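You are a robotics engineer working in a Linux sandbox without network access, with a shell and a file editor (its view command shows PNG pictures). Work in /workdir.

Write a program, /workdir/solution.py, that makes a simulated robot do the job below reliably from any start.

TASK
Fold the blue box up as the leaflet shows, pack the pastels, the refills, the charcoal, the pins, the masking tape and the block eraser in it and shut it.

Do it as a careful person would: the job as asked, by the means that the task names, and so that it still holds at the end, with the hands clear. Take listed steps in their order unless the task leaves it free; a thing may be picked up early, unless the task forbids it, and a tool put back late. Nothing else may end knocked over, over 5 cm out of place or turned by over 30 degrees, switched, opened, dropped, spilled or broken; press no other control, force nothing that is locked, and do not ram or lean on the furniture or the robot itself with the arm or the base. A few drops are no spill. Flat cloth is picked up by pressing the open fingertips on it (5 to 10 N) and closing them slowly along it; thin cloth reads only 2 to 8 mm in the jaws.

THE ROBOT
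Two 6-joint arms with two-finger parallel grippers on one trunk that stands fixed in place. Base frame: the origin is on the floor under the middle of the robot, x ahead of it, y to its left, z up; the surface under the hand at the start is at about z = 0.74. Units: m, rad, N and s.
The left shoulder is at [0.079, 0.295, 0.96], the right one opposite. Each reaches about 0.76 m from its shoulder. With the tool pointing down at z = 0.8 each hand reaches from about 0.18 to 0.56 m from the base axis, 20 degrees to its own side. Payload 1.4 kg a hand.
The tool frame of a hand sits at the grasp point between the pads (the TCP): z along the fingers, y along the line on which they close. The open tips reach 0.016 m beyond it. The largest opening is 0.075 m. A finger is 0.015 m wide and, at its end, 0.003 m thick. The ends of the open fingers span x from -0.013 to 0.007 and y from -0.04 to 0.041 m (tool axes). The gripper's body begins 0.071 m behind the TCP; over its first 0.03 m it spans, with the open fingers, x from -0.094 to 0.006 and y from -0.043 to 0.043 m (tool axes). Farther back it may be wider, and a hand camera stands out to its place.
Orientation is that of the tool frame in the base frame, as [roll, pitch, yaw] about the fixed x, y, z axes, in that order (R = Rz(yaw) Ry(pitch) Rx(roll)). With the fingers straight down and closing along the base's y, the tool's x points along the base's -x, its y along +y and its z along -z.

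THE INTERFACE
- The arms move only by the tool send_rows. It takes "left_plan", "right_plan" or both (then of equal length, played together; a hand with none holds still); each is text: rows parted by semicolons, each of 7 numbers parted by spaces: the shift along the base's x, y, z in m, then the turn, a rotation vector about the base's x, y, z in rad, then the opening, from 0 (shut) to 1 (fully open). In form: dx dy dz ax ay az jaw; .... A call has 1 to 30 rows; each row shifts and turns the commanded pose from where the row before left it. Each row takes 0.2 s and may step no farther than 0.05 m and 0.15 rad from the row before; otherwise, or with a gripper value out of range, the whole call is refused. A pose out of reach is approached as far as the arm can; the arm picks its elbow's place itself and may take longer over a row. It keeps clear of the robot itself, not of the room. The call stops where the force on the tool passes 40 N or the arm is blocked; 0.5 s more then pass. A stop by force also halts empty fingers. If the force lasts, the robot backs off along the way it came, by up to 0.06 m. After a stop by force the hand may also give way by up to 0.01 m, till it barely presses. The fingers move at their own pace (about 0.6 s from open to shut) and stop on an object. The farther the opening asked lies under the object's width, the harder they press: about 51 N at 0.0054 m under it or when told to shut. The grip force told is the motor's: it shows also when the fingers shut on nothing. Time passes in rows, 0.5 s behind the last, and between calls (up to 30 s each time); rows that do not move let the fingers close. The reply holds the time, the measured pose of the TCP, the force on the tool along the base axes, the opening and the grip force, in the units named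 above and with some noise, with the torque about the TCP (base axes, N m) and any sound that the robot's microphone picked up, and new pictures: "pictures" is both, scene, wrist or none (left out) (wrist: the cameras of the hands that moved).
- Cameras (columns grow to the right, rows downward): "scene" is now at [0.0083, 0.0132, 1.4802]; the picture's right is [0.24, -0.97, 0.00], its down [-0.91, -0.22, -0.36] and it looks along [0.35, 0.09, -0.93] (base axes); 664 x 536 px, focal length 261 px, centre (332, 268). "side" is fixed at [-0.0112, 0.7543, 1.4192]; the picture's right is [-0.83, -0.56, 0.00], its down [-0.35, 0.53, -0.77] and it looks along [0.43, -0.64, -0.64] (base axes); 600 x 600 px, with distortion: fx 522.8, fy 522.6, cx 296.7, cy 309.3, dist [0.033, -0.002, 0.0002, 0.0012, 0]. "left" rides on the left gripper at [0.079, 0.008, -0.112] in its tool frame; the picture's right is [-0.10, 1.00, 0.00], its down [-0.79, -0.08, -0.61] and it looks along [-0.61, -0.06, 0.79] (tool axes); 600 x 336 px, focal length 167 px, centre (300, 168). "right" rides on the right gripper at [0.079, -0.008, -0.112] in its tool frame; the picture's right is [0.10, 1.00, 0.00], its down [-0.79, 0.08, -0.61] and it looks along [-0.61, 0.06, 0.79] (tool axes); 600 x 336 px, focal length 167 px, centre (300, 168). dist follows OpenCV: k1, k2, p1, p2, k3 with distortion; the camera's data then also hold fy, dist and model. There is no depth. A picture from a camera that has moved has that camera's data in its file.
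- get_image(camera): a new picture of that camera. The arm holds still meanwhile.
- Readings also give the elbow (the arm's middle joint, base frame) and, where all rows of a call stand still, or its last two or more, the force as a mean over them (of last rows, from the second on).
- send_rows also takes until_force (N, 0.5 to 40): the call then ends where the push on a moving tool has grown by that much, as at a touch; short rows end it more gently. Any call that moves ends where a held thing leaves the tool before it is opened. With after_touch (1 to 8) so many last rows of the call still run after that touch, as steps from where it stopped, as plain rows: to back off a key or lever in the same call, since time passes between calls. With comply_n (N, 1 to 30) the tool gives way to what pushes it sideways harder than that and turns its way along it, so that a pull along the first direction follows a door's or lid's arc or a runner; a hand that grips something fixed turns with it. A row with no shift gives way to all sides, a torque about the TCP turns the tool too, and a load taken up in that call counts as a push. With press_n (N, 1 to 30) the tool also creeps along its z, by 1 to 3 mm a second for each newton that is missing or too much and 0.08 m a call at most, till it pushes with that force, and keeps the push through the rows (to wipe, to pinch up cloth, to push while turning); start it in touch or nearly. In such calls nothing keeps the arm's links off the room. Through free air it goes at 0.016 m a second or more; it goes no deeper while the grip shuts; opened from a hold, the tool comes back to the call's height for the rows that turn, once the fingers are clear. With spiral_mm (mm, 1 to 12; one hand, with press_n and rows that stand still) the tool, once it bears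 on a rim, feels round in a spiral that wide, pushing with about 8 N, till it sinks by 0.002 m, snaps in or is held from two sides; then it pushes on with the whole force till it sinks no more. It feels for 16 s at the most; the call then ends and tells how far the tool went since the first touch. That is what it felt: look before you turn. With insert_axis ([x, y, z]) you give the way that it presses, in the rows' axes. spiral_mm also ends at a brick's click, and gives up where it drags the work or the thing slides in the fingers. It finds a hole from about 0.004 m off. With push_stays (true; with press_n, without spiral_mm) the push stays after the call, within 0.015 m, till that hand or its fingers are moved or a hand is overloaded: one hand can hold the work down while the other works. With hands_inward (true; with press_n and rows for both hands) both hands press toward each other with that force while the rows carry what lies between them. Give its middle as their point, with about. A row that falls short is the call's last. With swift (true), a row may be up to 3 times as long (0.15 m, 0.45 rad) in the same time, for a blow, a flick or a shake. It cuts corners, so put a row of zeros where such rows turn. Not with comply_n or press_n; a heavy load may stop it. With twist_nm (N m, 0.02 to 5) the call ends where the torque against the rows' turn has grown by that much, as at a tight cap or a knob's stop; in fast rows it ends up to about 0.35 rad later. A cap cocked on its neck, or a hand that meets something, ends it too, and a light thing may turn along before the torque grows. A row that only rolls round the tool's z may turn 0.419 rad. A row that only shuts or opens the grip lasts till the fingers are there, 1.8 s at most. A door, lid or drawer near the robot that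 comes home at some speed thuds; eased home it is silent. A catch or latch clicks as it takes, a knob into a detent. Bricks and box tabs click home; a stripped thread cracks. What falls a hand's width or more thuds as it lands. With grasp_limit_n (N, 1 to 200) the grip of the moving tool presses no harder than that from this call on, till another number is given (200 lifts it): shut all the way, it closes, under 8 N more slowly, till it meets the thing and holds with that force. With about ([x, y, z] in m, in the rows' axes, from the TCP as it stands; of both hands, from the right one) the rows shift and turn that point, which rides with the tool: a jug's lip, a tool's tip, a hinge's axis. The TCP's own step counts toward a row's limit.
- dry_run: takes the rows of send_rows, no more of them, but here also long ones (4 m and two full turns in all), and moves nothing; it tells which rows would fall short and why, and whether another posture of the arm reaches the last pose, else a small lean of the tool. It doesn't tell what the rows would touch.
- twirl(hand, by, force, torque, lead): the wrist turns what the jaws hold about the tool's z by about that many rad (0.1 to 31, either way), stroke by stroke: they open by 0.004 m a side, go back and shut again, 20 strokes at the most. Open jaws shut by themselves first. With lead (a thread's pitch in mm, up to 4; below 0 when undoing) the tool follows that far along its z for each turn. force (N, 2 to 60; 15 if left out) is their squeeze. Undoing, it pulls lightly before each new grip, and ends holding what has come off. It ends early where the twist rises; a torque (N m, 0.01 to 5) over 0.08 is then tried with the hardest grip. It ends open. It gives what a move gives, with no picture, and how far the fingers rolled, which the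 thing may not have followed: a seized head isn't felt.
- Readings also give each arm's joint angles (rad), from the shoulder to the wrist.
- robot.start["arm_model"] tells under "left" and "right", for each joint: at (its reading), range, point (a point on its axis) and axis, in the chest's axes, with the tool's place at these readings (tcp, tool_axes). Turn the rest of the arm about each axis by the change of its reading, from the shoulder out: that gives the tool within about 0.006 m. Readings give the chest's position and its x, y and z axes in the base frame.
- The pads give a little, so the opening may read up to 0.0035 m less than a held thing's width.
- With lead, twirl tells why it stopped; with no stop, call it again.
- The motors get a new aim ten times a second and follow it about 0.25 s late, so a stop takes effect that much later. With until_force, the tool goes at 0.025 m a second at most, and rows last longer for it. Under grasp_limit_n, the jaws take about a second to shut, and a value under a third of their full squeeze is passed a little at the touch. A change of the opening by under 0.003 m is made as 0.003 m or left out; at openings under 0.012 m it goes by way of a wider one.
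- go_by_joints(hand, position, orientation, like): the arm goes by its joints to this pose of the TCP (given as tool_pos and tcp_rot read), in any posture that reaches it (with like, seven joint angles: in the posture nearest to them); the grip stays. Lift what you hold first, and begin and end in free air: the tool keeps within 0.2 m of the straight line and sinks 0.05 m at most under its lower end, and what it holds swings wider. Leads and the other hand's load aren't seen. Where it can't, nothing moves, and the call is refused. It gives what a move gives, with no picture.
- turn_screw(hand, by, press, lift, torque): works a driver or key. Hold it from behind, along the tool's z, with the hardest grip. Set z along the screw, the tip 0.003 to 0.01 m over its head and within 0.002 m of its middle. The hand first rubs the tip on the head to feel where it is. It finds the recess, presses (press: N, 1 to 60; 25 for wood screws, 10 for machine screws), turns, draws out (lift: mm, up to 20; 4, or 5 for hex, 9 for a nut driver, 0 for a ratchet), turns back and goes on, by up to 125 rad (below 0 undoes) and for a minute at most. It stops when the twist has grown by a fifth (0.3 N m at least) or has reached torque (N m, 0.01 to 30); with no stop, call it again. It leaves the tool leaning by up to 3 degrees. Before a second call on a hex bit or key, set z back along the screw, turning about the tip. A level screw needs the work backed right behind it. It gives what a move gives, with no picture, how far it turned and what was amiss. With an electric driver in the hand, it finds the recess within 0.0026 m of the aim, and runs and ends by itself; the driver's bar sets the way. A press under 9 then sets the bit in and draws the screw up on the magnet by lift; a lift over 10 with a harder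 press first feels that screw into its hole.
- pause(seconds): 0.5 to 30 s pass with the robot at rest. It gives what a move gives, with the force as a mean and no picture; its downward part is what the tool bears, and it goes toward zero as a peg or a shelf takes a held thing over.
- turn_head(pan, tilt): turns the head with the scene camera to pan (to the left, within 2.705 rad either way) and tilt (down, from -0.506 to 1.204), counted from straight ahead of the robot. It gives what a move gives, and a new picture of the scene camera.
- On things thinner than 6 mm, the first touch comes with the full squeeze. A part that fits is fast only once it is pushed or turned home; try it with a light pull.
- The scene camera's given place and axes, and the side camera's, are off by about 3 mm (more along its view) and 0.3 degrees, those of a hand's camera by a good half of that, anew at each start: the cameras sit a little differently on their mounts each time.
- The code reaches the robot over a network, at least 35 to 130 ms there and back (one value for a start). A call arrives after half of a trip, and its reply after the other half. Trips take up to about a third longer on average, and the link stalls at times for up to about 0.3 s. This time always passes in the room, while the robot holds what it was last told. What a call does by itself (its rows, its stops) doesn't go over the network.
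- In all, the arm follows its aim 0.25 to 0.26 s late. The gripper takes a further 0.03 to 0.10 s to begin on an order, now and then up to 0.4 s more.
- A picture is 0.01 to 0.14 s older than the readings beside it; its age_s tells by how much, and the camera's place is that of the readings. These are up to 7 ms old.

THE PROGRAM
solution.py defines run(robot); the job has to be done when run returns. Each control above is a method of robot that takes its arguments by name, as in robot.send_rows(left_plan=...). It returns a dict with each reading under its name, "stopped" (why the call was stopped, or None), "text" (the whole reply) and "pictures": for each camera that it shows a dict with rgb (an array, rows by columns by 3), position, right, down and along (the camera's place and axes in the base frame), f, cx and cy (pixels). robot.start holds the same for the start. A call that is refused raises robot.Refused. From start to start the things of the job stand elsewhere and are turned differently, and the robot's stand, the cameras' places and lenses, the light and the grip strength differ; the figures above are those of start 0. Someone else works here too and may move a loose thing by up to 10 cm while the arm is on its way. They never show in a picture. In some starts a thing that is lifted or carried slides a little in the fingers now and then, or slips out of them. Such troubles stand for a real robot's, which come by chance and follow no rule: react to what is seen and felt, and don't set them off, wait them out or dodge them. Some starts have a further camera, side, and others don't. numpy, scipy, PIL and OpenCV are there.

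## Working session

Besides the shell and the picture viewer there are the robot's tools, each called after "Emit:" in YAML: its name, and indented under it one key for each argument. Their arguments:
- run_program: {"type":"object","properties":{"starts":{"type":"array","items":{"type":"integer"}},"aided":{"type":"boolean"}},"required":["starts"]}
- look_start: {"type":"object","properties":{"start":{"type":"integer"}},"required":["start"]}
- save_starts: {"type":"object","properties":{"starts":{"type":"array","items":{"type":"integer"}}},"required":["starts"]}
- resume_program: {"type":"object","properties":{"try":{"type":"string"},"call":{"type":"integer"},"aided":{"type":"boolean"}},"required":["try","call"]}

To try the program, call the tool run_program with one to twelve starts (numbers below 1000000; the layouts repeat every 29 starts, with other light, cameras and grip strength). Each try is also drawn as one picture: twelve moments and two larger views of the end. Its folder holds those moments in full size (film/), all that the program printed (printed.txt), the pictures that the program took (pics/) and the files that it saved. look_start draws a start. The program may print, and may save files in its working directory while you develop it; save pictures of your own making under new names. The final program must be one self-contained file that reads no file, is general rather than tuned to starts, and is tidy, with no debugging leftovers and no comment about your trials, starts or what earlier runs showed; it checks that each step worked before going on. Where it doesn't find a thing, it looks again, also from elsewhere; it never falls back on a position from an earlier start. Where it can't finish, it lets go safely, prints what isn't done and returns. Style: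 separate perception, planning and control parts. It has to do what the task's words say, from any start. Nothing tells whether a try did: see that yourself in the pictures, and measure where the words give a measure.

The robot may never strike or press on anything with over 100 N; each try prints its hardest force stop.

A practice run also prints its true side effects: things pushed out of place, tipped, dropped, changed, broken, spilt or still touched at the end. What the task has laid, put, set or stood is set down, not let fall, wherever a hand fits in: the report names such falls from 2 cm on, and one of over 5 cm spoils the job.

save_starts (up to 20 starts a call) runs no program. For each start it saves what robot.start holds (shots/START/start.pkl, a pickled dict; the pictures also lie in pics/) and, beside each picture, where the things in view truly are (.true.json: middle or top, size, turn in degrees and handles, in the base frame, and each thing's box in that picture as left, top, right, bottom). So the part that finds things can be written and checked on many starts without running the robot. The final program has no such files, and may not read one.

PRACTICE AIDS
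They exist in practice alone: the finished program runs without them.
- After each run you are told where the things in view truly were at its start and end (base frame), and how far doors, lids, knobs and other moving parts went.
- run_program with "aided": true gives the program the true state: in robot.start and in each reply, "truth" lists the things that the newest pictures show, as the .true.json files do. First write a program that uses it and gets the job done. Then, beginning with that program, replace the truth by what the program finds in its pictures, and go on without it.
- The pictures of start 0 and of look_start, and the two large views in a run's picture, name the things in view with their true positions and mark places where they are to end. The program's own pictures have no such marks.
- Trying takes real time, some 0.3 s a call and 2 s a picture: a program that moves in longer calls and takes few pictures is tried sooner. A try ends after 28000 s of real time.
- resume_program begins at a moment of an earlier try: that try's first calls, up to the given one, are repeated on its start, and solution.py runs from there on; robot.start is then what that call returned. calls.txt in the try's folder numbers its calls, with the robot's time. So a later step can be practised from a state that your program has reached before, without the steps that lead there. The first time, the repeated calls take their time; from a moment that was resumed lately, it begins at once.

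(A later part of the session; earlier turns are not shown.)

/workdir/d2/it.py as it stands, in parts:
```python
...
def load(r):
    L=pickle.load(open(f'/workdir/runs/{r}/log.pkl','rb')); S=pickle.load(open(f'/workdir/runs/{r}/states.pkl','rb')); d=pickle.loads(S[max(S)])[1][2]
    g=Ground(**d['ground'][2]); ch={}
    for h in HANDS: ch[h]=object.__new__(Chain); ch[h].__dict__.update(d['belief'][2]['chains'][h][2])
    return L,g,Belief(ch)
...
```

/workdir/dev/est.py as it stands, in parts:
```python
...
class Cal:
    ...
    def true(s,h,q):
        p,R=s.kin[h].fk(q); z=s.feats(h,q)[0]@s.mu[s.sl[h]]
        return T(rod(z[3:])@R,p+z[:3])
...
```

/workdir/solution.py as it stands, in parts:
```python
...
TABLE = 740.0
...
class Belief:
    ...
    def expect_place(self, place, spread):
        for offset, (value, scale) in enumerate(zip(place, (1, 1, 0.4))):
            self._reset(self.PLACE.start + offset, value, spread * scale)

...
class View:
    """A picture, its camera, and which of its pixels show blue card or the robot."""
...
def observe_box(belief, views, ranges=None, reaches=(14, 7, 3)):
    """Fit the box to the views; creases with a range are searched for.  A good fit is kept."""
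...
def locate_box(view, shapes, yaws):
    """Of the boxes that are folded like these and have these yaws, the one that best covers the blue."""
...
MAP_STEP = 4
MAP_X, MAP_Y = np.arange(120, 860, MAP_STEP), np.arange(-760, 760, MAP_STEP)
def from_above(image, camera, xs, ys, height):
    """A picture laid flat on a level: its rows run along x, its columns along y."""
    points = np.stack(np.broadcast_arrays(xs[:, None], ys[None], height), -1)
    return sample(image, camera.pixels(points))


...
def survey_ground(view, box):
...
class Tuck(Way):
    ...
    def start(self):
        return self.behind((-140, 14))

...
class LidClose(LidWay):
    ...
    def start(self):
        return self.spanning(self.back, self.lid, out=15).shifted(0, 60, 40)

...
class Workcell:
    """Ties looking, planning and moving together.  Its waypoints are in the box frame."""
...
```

```bash
cd /workdir && cat > tmp/t20.py <<'E'
import sys,json,cv2,numpy as np
sys.path.insert(0,'/workdir')
from solution import *
def pic(run,name):
    j=json.load(open(f'/workdir/runs/{run}/pics/{name}.json')); j['rgb']=cv2.imread(f'/workdir/runs/{run}/pics/{name}.png')[...,::-1].copy(); return j
import pickle,glob
st=pickle.load(open(sorted(glob.glob('/workdir/shots/*/start.pkl'))[0],'rb'))
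class R: start=st
cell=Workcell(R()); b=cell.belief
def ground(run):
    cell=Workcell(R()); b=cell.belief
    v=View('scene',pic(run,'003_scene'),b,{})
    b.expect_place((450,-50,0),100)
    box=locate_box(v,[b.box],b.box.yaw+np.arange(-75,76,3)); b.expect_place((box.x,box.y,box.yaw),8); observe_box(b,[v])
    return cell,v,survey_ground(v,b.box)
if __name__=='__main__':
    ims=[]
    for run in sys.argv[1:]:
        cell,v,g=ground(run); print(cell.box.x,cell.box.y,cell.box.yaw,g.edge,g.limit)
        col=(from_above(v.colour,v.camera,MAP_X,MAP_Y,TABLE+2).clip(0,1)*255).astype('u1')[...,::-1].copy()
        col[(g.distance<0)&(g.distance>-MAP_STEP*1.2)]=(0,0,255)
        ims.append(cv2.resize(col[::-1,::-1],None,fx=1100/col.shape[1],fy=1100/col.shape[1],interpolation=cv2.INTER_NEAREST))
    cv2.imwrite('/workdir/tmp/w.png',np.vstack(ims))
E
python3 tmp/t20.py 136_start246 136_start242; grep -n "MAP_" src/*.py | head -4
```

```text
482.83945240024195 10.815507658345524 3.205246358427777 296.0 630.2951739109635
496.03150056939677 -10.260609719554347 2.5292160735475817 296.0 642.4475703200785
src/c_perception.py:489:    seen = from_above((2 * view.blue - 1) * view.free, view.camera, MAP_X, MAP_Y, TABLE)
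src/c_perception.py:490:    span = MAP_STEP * np.arange(-85, 86)
src/c_perception.py:499:        found.append((score.max(), drawn.sum(), box.placed(MAP_X[row], MAP_Y[column], yaw)))
src/c_perception.py:535:MAP_STEP = 4
```

View /workdir/tmp/w.png

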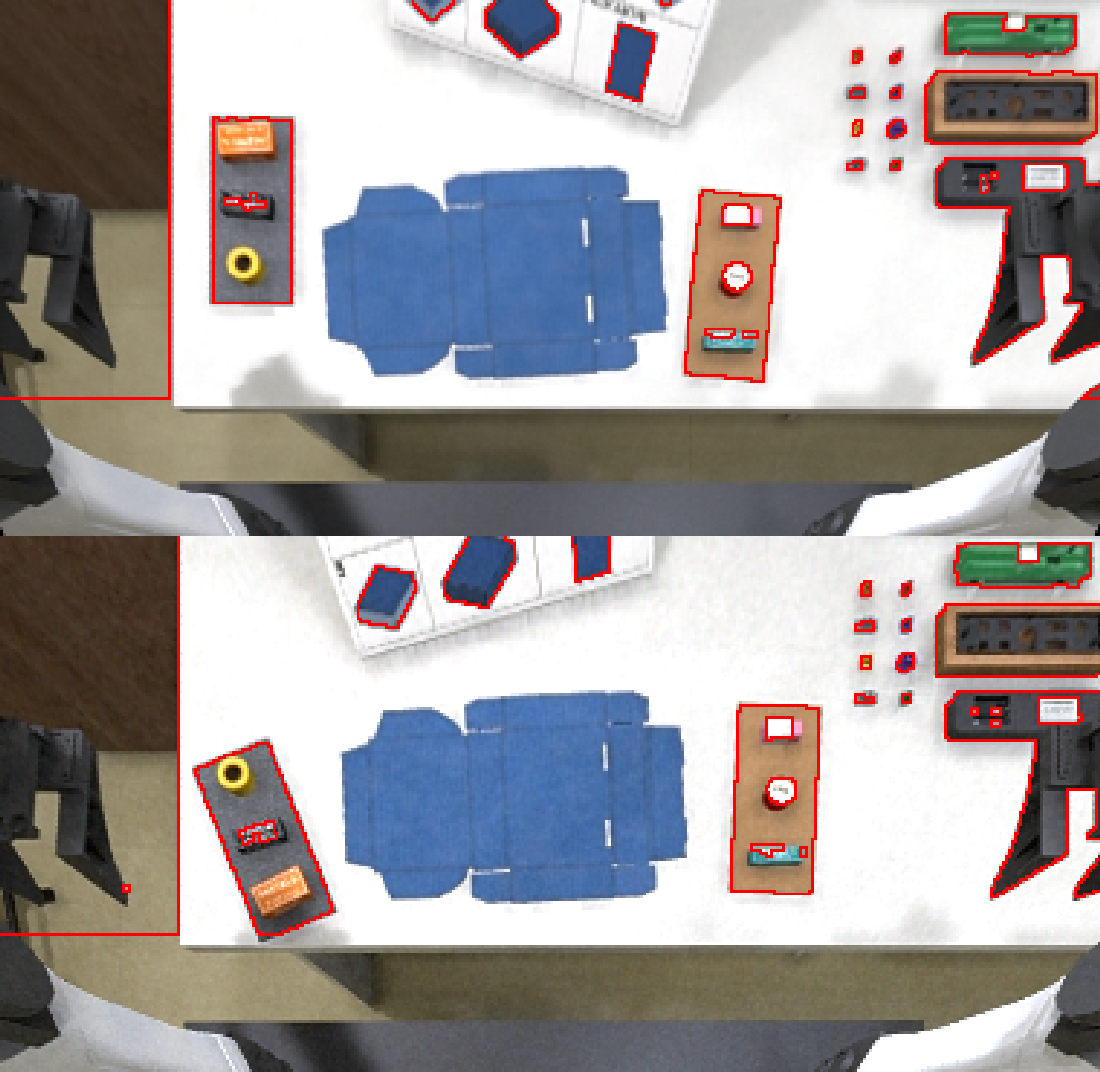

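```bash
cd /workdir && python3 - <<'E'
import cv2,numpy as np,glob
ims=[]
for f in ['pics/003_scene.png']+['film/'+x.split('/')[-1] for x in sorted(glob.glob('runs/136_start242/film/*.png'))[1:8]]+['pics/872_scene.png','pics/972_scene.png']:
    im=cv2.imread('runs/136_start242/'+f); c=im[150:340,100:520]; c=cv2.resize(c,None,fx=1.5,fy=1.5,interpolation=cv2.INTER_CUBIC); cv2.putText(c,f,(3,14),0,.5,(0,255,255),1); ims.append(c)
cv2.imwrite('tmp/w.png',np.vstack([np.hstack(ims[i:i+2]) for i in range(0,10,2)]))
E
```

```text
(no output)
```

View /workdir/tmp/w.png

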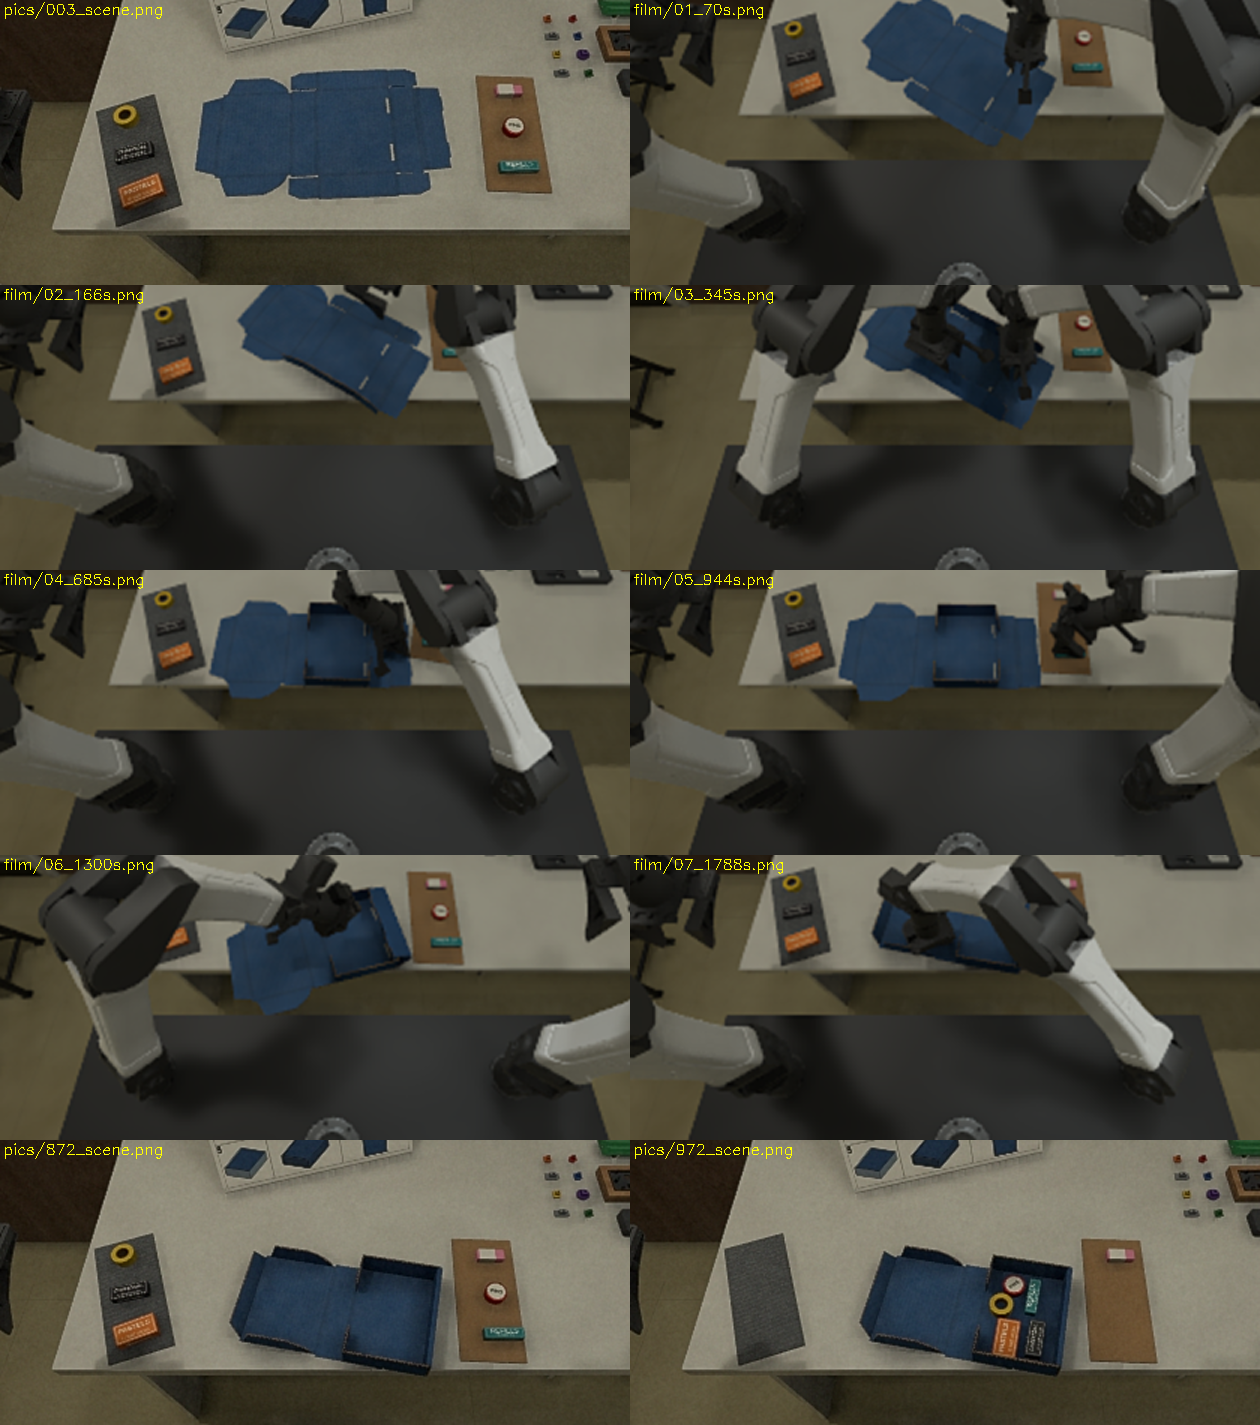

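```bash
cd /workdir && ls runs/136_start242/pics | grep png | sed 's/.png//' | awk -F_ '$1>270 && $1<720' | tr '\n' ' '; python3 d2/td.py 136_start242 all 290 520 5
```

```text
274_right 277_left 282_right 293_left 296_left 302_left 305_right 310_left 322_left 326_right 336_right 338_right 349_right 352_left 359_left 363_right 373_right 376_left 384_left 387_right 399_right 403_left 410_left 413_right 425_right 428_left 434_left 437_right 448_right 451_left 457_left 460_right 472_right 475_left 481_left 484_right 494_right 498_left 503_left 506_right 517_right 519_right 530_right 533_left 539_left 542_right 551_right 553_right 564_right 567_left 573_left 575_left 581_right 601_right 604_left 611_right 643_right 646_left 648_left 654_right 674_right 677_left 682_right 697_right 700_left 704_right 714_right 716_right 40
```

View /workdir/tmp/w.png

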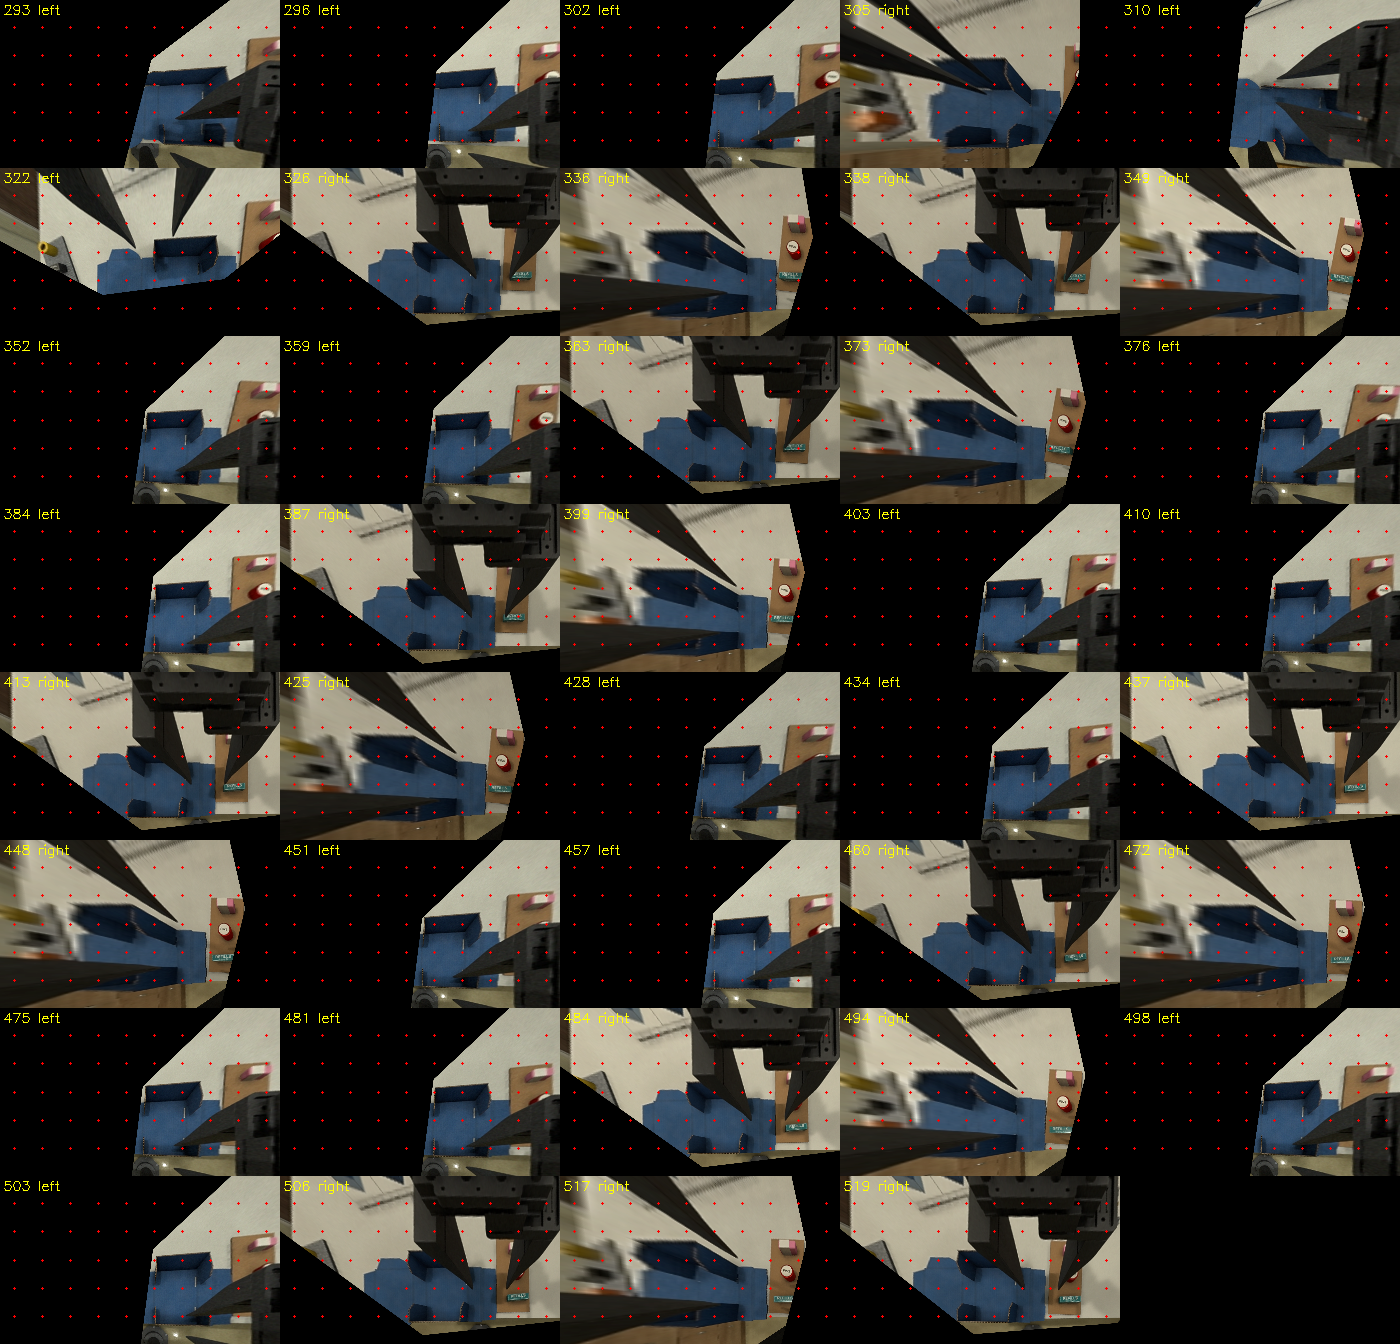

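```bash
cd /workdir && sed -n 850,925p src/e_planning.py; sed -n 482,545p src/c_perception.py; grep -n "def toward" -B12 -A10 src/b_models.py; grep -n "def touch" -A3 src/g_workcell.py | head -3; python3 - <<'E'
import json,glob
S={}
for f in sorted(glob.glob('/workdir/shots/*/pics/*scene.true.json')):
    j=json.load(open(f)); L=j if isinstance(j,list) else j.get('things',j)
    for t in L:
        if 'pad' in t['name']: S.setdefault((t['name'],tuple(t['size'])),[]).append(1)
print({k:len(v) for k,v in S.items()})
E
```

```text
    def blocker(self, item, spots):
        """A loose item that has to be packed first, since it keeps the fingers off this one."""
        near = [other for other, spot in spots.items()
                if other != item and not is_inside(spot) and offset(item, spot, spots[item])[0] < 75]
        if near and not self.stows(item, spots):
            return next((other for other in near if self.stows(other, spots)), None)
        return None

    def stows(self, item, spots, wedge=0):
        """The ways to put an item in its slot, each with its best grasp.

        Spots: of all items, in the box frame.  Wedge: how far a finger may push a loose one aside.
        """
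        found = slabs([self.box.angles]) + [
            (invert(spot), other.size[2] / 2 * Z, np.array(other.size) / 2 - wedge * (not is_inside(spot)) * (X + Y))
            for other, spot in spots.items() if other != item]
        turns = range(0, 360, 30 if item.round else 90 if item.size[0] < OPEN - 18 else 180)
        ways = []
        for hand in HANDS:
            grasps = self._grasps(hand, item, spots[item], turns, found)
            for turn, tilt in lattice(turns, (0, 10, 20, 30)):
                fitting = [(grasp.cost + (grasp.tilt - tilt) ** 2 / 80, k) for k, grasp in enumerate(grasps)
                           if (item.round or (grasp.turn - turn) % 180 == 0) and abs(grasp.tilt - tilt) <= 30]
                if fitting:
                    cost, best = min(fitting)
                    way = Stow(hand, cost, grasps[best], turn, tilt)
                    ways.append(replace(way, cost=cost + 3 * max(5 - off_things(way.pose(), found), 0)))
        return sorted(ways, key=lambda way: way.cost)[:30]

    def _grasps(self, hand, item, spot, turns, found):
        rolls = [0] if item.round else [0, *lattice((1, -1), (4, 8, 12, 15, 18, 21)).prod(1)]
        grasps = [Grasp(hand, abs(tilt) / 8 + abs(roll) / 2 + (22 - spare) / 3, item, spot, turn, tilt, roll, spare)
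                  for turn, tilt, roll, spare in lattice(turns, Grasp.TILTS, rolls, (22, 10))]
        poses, gaps = poses_of([key for grasp in grasps for key in grasp.keys()])
        rooms = self._reach(hand, self.box.pose @ poses, gaps)[0].reshape(-1, 2).min(1)
        usable = []
        for grasp, room in zip(itertools.compress(grasps, rooms > 3), rooms[rooms > 3]):
            free = off_things(grasp.pose(grasp.spare), found)
            if free > 1.5:
                usable.append(replace(grasp, cost=grasp.cost + max(12 - room, 0) / 2 + 2 * max(7 - free, 0)))
        return usable

    def route(self, hand, postures, goal, gap):
        """Joint angles by way of which an arm gets to a goal through free air."""
        chain, start = self.chains[hand], postures[hand][0]
        other = arm_balls(self.as_read[OTHER[hand]], *postures[OTHER[hand]])
        found, body = slabs([self.box.angles]), hand_points(max(gap, postures[hand][1]))
        to_box, parked = invert(self.box.pose), chain.solve(PARKED[hand].pose)[0]

        def room(angles):
            points, balls = apply(to_box @ chain.forward(angles)[0], body), arm_balls(self.as_read[hand], angles, gap)
            return np.min([off_card(points, found), off_card(apply(to_box, balls[:, 8:]), found, RADII[8:]),
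                           points[..., 2].min(-1) - 25, off_trunk(balls), apart(balls, other) - 8,
                           200 * chain.slack(angles) + 5])

        def raised(angles, by):
            return chain.solve(frame(origin=by * Z) @ chain.forward(angles)[0], angles)[0]

        def worth(nodes):
            path = np.vstack([np.linspace(a, b, 14) for a, b in zip([start] + nodes, nodes)])
            return min(room(path) + 2, room(np.array([start, goal])), AMPLE) - len(nodes)

        lifts = [([], [])] + [([raised(start, by)], [raised(goal, by)]) for by in (50, 110)]
        return max((up + via + down + [goal] for via in ([], [parked]) for up, down in lifts), key=worth)

    def overlooks(self, x, y):
        """For each hand that can: (hand, waypoint) from which a place on the table shows."""
        found, results, target = slabs([self.box.angles]), [], np.array([x, y, TABLE + HOVER + 25])
        for hand, chain in self.chains.items():
            points = [hand_at(target, chain.bearing(target), tilt, gap=OPEN) for tilt in (0, 15, 30)]
            poses = poses_of(points)[0]
            usable = ((self._reach(hand, poses, OPEN)[0] > 10)
                      & (off_card(apply(invert(self.box.pose) @ poses, hand_points(OPEN)), found) > 15))
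            results += [(hand, waypoint) for waypoint in itertools.compress(points, usable)][:1]
        return results

    if fit.support() > 0.55:
        belief.absorb(views, fit)
    return fit


def locate_box(view, shapes, yaws):
    """Of the boxes that are folded like these and have these yaws, the one that best covers the blue."""
    seen = from_above((2 * view.blue - 1) * view.free, view.camera, MAP_X, MAP_Y, TABLE)
    span = MAP_STEP * np.arange(-85, 86)
    seen = np.pad(seen, len(span) // 2)
    found = []
    for box, yaw in itertools.product(shapes, yaws):
        drawn = render(view.camera, replace(box, yaw=yaw), 1)[0]
        drawn = from_above(drawn, view.camera, box.x + span, box.y + span, TABLE)
        rim = cv2.dilate(drawn, np.ones((9, 9), np.uint8)) - drawn
        score = cv2.matchTemplate(seen, drawn - 0.5 * rim, cv2.TM_CCORR)
        row, column = np.unravel_index(score.argmax(), score.shape)
        found.append((score.max(), drawn.sum(), box.placed(MAP_X[row], MAP_Y[column], yaw)))
    score, area, box = max(found, key=lambda entry: entry[0])
    return box if score > 0.3 * area else None


# ---- the fingertips in a hand's own picture ------------------------------------------

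FINGER_SIGHTS = np.array([[3, 40.6, 13.9], [3, -39.9, 13.9]])  # where open fingers look 6 px wide


def finger_sight(view, guess):
    """The pixel at which a finger is 6 px wide, if it stands out from a plain ground."""
    window = cv2.getRectSubPix(view.colour[..., 2].copy(), (21, 25), tuple(guess))
    window = blur(cv2.resize(window, None, fx=8, fy=8, interpolation=cv2.INTER_CUBIC), 3)
    around = np.r_[window[:16].ravel(), window[:100, :8].ravel(), window[:100, -8:].ravel()]
    ground, finger = np.median(around), np.percentile(window[140:], 15)
    dark = window < (ground + finger) / 2
    row = np.argmax(dark.sum(1) >= 48)
    if row < 20 or ground < 1.6 * finger or np.percentile(abs(around / ground - 1), 95) > 0.2:
        return None
    return guess + (np.array([np.flatnonzero(dark[row]).mean(), row]) + 0.5) / 8 - (10.5, 12.5)


def observe_fingers(belief, view, angles):
    """Learn from the open fingers how the camera sits on its hand."""
    tool = belief.chains[view.name].forward(angles)[0]
    for point in FINGER_SIGHTS:
        guess = view.told.pixels(apply(tool, point))
        sight = finger_sight(view, guess)
        if sight is not None:
            slopes = view.told.pixels(apply(tool, point - np.eye(3))) - guess
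            belief.absorb_mount(view.name, slopes.T, sight - guess)


# ---- the table -----------------------------------------------------------------------

MAP_STEP = 4
MAP_X, MAP_Y = np.arange(120, 860, MAP_STEP), np.arange(-760, 760, MAP_STEP)


def from_above(image, camera, xs, ys, height):
    """A picture laid flat on a level: its rows run along x, its columns along y."""
    points = np.stack(np.broadcast_arrays(xs[:, None], ys[None], height), -1)
    return sample(image, camera.pixels(points))


@dataclass
205-    angles: dict
206-
207-    @property
208-    def pose(self):
209-        return frame(about(Z, self.yaw), (self.x, self.y, TABLE))
210-
211-    def folded(self, angles):
212-        return replace(self, angles={**self.angles, **angles})
213-
214-    def placed(self, x, y, yaw):
215-        return replace(self, x=x, y=y, yaw=yaw)
216-
217:    def toward(self, other, share):
218-        return self.placed(*(a + share * (b - a) for a, b in
219-                             ((self.x, other.x), (self.y, other.y), (self.yaw, other.yaw))))
220-
221-    def corners(self):
222-        """The corners of all panels, in the base frame."""
223-        frames = panel_frames(self.angles)
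224-        return np.vstack([apply(self.pose @ frames[name], [(*p, 0) for p in panel.outline])
225-                          for name, panel in PANELS.items()])
226-
227-
58:    def touch(self, hand, waypoint):
59-        """Feel for the surface under a waypoint, which tells how high the fingertips truly are."""
60-        arm, height = self.rig.arms[hand], TABLE + apply(waypoint.pose, waypoint.at)[2]
{('cork pad', (0.116, 0.26, 0.005)): 15, ('felt pad', (0.116, 0.26, 0.005)): 9}
```

```bash
cd /workdir && cat src/f_control.py | sed -n 1,230p
```

```text
# ======================================================================================
# Control
# ======================================================================================

class Trouble(Exception):
    """An attempt that has to be broken off."""


class Slipped(Trouble):
    """What the fingers held has left them."""


class Arm:
    """Turns wanted joint angles and loads into rows, allowing for friction, sag and softness."""
    PLAY = np.array([1, 4, 1, 9, 8.5, 9]) / 1000                # rad that friction holds back
    STIFFNESS = np.array([200, 350, 250, 19, 10.5, 9]) * 1000   # N mm per rad

    def __init__(self, hand, chain, reply):
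        self.hand, self.chain, self.sag = hand, chain, np.zeros(6)
        self.read(reply)
        self.opening = min(self.gap, OPEN)
        self.anchor()

    def read(self, reply):
        roll, pitch, yaw = np.array(reply[self.hand + "_tcp_rot"]) / DEG
        pose = frame(about(Z, yaw) @ about(Y, pitch) @ about(X, roll),
                     1000 * np.array(reply[self.hand + "_tool_pos"]))
        self.angles = self.chain.solve(pose, np.array(reply[self.hand + "_joint angles"])[JOINTS])[0]
        self.gap = 1000 * reply[self.hand + "_finger_gap"]

    def anchor(self, commanded=None):
        """Go on from where the arm is; a stop has made that its commanded pose."""
        self.wanted = self.expected = self.aimed = self.angles
        self.adrift = commanded is not None     # the commanded pose is only a guess
        self.commanded = commanded if self.adrift else self.chain.forward(self.angles)[0]
        self.goal, self.wrench = None, np.zeros(6)

    def take_back(self, rows, remark):
        """The call ended in the first of these rows; the remark tells by how much that fell short."""
        short, pose = re.search(r"short by ([\d.]+) m and ([\d.]+) rad", remark), self.commanded
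        size = length(rows[0][:3]) + 0.2 * length(rows[0][3:6]) + 1e-9
        share = min((float(short[1]) + 0.2 * float(short[2])) / size, 1) if short else 0
        for row in [share * rows[0], *rows[1:]][::-1]:
            pose = twisted(-np.r_[1000 * row[:3], row[3:6]], pose[:3, 3]) @ pose
        self.anchor(pose)

    def learn_sag(self, trust):
        """For an arm at rest in free air.  Part of each miss is chance."""
        self.sag = self.sag + trust * (self.expected - self.angles)
        self.expected = self.angles

    def row(self, angles, opening, wrench):
        lead = angles - self.expected
        self.aimed = np.where(abs(lead) > 3e-4,
                              angles + self.sag + self.PLAY * np.clip(lead / 0.0015, -1, 1), self.aimed)
        self.expected = np.clip(self.expected, self.aimed - self.sag - self.PLAY,
                                self.aimed - self.sag + self.PLAY)
        loaded = self.aimed + self.chain.jacobian(angles)[1].T @ wrench / self.STIFFNESS
        command = self.chain.forward(np.clip(loaded, self.chain.low + 0.002, self.chain.high - 0.002))[0]
        step = difference(command, self.commanded)
        self.wanted, self.commanded, self.opening, self.wrench = angles, command, opening, wrench
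        return np.r_[step[:3] / 1000, step[3:], np.clip(opening / OPEN, 0, 1)]


class Rig:
    """Moves the hands to where they should truly be.  All waypoints are in the base frame."""

    def __init__(self, robot):
        self.robot = robot
        self.belief = Belief({hand: Chain(robot.start, hand) for hand in HANDS})
        self.arms = {hand: Arm(hand, self.belief.chains[hand], robot.start) for hand in HANDS}
        self.clicks = 0

    def call(self, control, **arguments):
        try:
            reply = getattr(self.robot, control)(**arguments)
        except self.robot.Refused as refusal:
            raise Trouble(f"{control} was refused: {refusal}") from None
        if "left_tool_pos" in reply:
            for arm in self.arms.values():
                arm.read(reply)
        self.clicks += str(reply.get("heard", "")).count("click")
        return reply

    def postures(self):
        return {hand: (arm.angles, arm.gap) for hand, arm in self.arms.items()}

    def tool(self, hand):
        return self.belief.tool_pose(hand, self.arms[hand].angles)

    def aim(self, hand):
        arm = self.arms[hand]
        return self.belief.tool_pose(hand, arm.wanted) if arm.goal is None else arm.goal

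    def here(self, hand):
        return Waypoint(self.aim(hand), self.arms[hand].opening)

    def readings_for(self, hand, pose, near=None):
        if near is None:
            near = self.belief.true_chain(hand).solve(pose)[0]
        angles, miss = self.belief.readings_for(hand, pose, near)
        if miss > 6:
            raise Trouble(f"out of the {hand} hand's reach")
        return angles

    def move(self, paths, step=35, turn=0.11, dwell=0, sudden=False, **options):
        """Straight from waypoint to waypoint.  Sudden: the fingers get their opening at once."""
        tracks = {hand: [] for hand in paths}
        last = {hand: (self.aim(hand), self.arms[hand].opening, self.arms[hand].wrench) for hand in paths}
        for stage in zip(*paths.values()):
            count = 1
            for hand, end in zip(paths, stage):
                way = difference(end.pose, last[hand][0])
                count = max(count, int(np.ceil(max(length(way[:3]) / step, length(way[3:]) / turn,
                                                   length(end.force - last[hand][2][:3]) / 8) - 1e-6)))
            for hand, end in zip(paths, stage):
                pose, gap, wrench = last[hand]
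                gap = end.gap if sudden else gap
                for share in np.arange(1, count + 1) / count:
                    near = tracks[hand][-1][0] if tracks[hand] else self.arms[hand].wanted
                    tracks[hand].append((self.readings_for(hand, blend(pose, end.pose, share), near),
                                         gap + share * (end.gap - gap), wrench + share * (end.wrench - wrench)))
                last[hand] = (end.pose, end.gap, end.wrench)
        self._play(tracks, dwell, **options)
        for hand in paths:
            self.arms[hand].goal = last[hand][0]

    def swing(self, routes, goals, **options):
        """From node to node of each route by the joints, through free air."""
        tracks = {}
        for hand, nodes in routes.items():
            legs = zip([self.arms[hand].wanted] + nodes, nodes)
            tracks[hand] = [(angles, goals[hand].gap, np.zeros(6)) for a, b in legs
                            for angles in np.linspace(a, b, int(abs(b - a).max() / 0.09) + 2)[1:]]
        count = max(map(len, tracks.values()))
        self._play({hand: track + track[-1:] * (count - len(track)) for hand, track in tracks.items()},
                   2, **options)
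        for hand in routes:
            if self.arms[hand].adrift:
                self._realign(hand)
            self.arms[hand].goal = goals[hand].pose
            self.arms[hand].learn_sag(0.6)

    def _realign(self, hand):
        """Make the guessed commanded pose the true one; for a hand in free air."""
        arm = self.arms[hand]
        turn = arm.commanded[:3, :3]
        orientation = np.arctan2(turn[2, 1], turn[2, 2]), -np.arcsin(turn[2, 0]), np.arctan2(turn[1, 0], turn[0, 0])
        with suppress(Trouble):
            self.call("go_by_joints", hand=hand, position=(arm.commanded[:3, 3] / 1000).tolist(),
                      orientation=np.array(orientation).tolist(), like=np.insert(arm.angles, 2, 0).tolist())
            arm.adrift = False

    def settle(self, hand):
        """Nudge a hand in free air if it is not where it should be."""
        for _ in range(2):
            self.arms[hand].learn_sag(0.5)
            if length(apply(self.tool(hand), TIP) - apply(self.aim(hand), TIP)) <= 2:
                break
            self.move({hand: [self.here(hand)]}, dwell=1)

    def _play(self, tracks, dwell, carrying=False, **options):
        stages = list(zip(*tracks.values()))
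        stages += stages[-1:] * dwell
        while stages:
            rows, owners = [], []
            for index, stage in enumerate(stages):
                steps = np.array([self.arms[hand].row(*point) for hand, point in zip(tracks, stage)])
                parts = int(max(length(steps[:, :3]).max() / 0.0495, length(steps[:, 3:6]).max() / 0.149)) + 1
                steps[:, :6] /= parts
                rows += [steps] * parts
                owners += [index] * parts
            done = self._send(list(tracks), rows, carrying, options)
            stages = stages[owners[done] + 1:] if done < len(rows) else []

    def _send(self, hands, rows, carrying, options):
        """The number of rows that ran.  Card that springs out of the fingers is no trouble."""
        for first in range(0, len(rows), 30):
            plans = {hand + "_plan": "; ".join(" ".join(f"{value:.5f}" for value in row[k])
                                               for row in rows[first:first + 30])
                     for k, hand in enumerate(hands)}
            reply = self.call("send_rows", **plans, **options)
            remarks = {hand: str(reply[key]) for hand in hands for key in reply
                       if key.startswith(hand + " hand out of reach")}
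            reason = reply["stopped"] or "; ".join(remarks.values())
            if not reason:
                continue
            row = re.search(r"row (\d+)", reason)
            last = min(first + int(row[1]) - 1, len(rows) - 1) if row else first
            for k, hand in enumerate(hands):
                if reply["stopped"]:
                    self.arms[hand].anchor()
                else:
                    self.arms[hand].take_back([row[k] for row in rows[last:]], remarks.get(hand, ""))
            if "left the tool" not in reason:
                raise Trouble(reason)
            if carrying:
                raise Slipped(reason)
            return last
        return len(rows)
```

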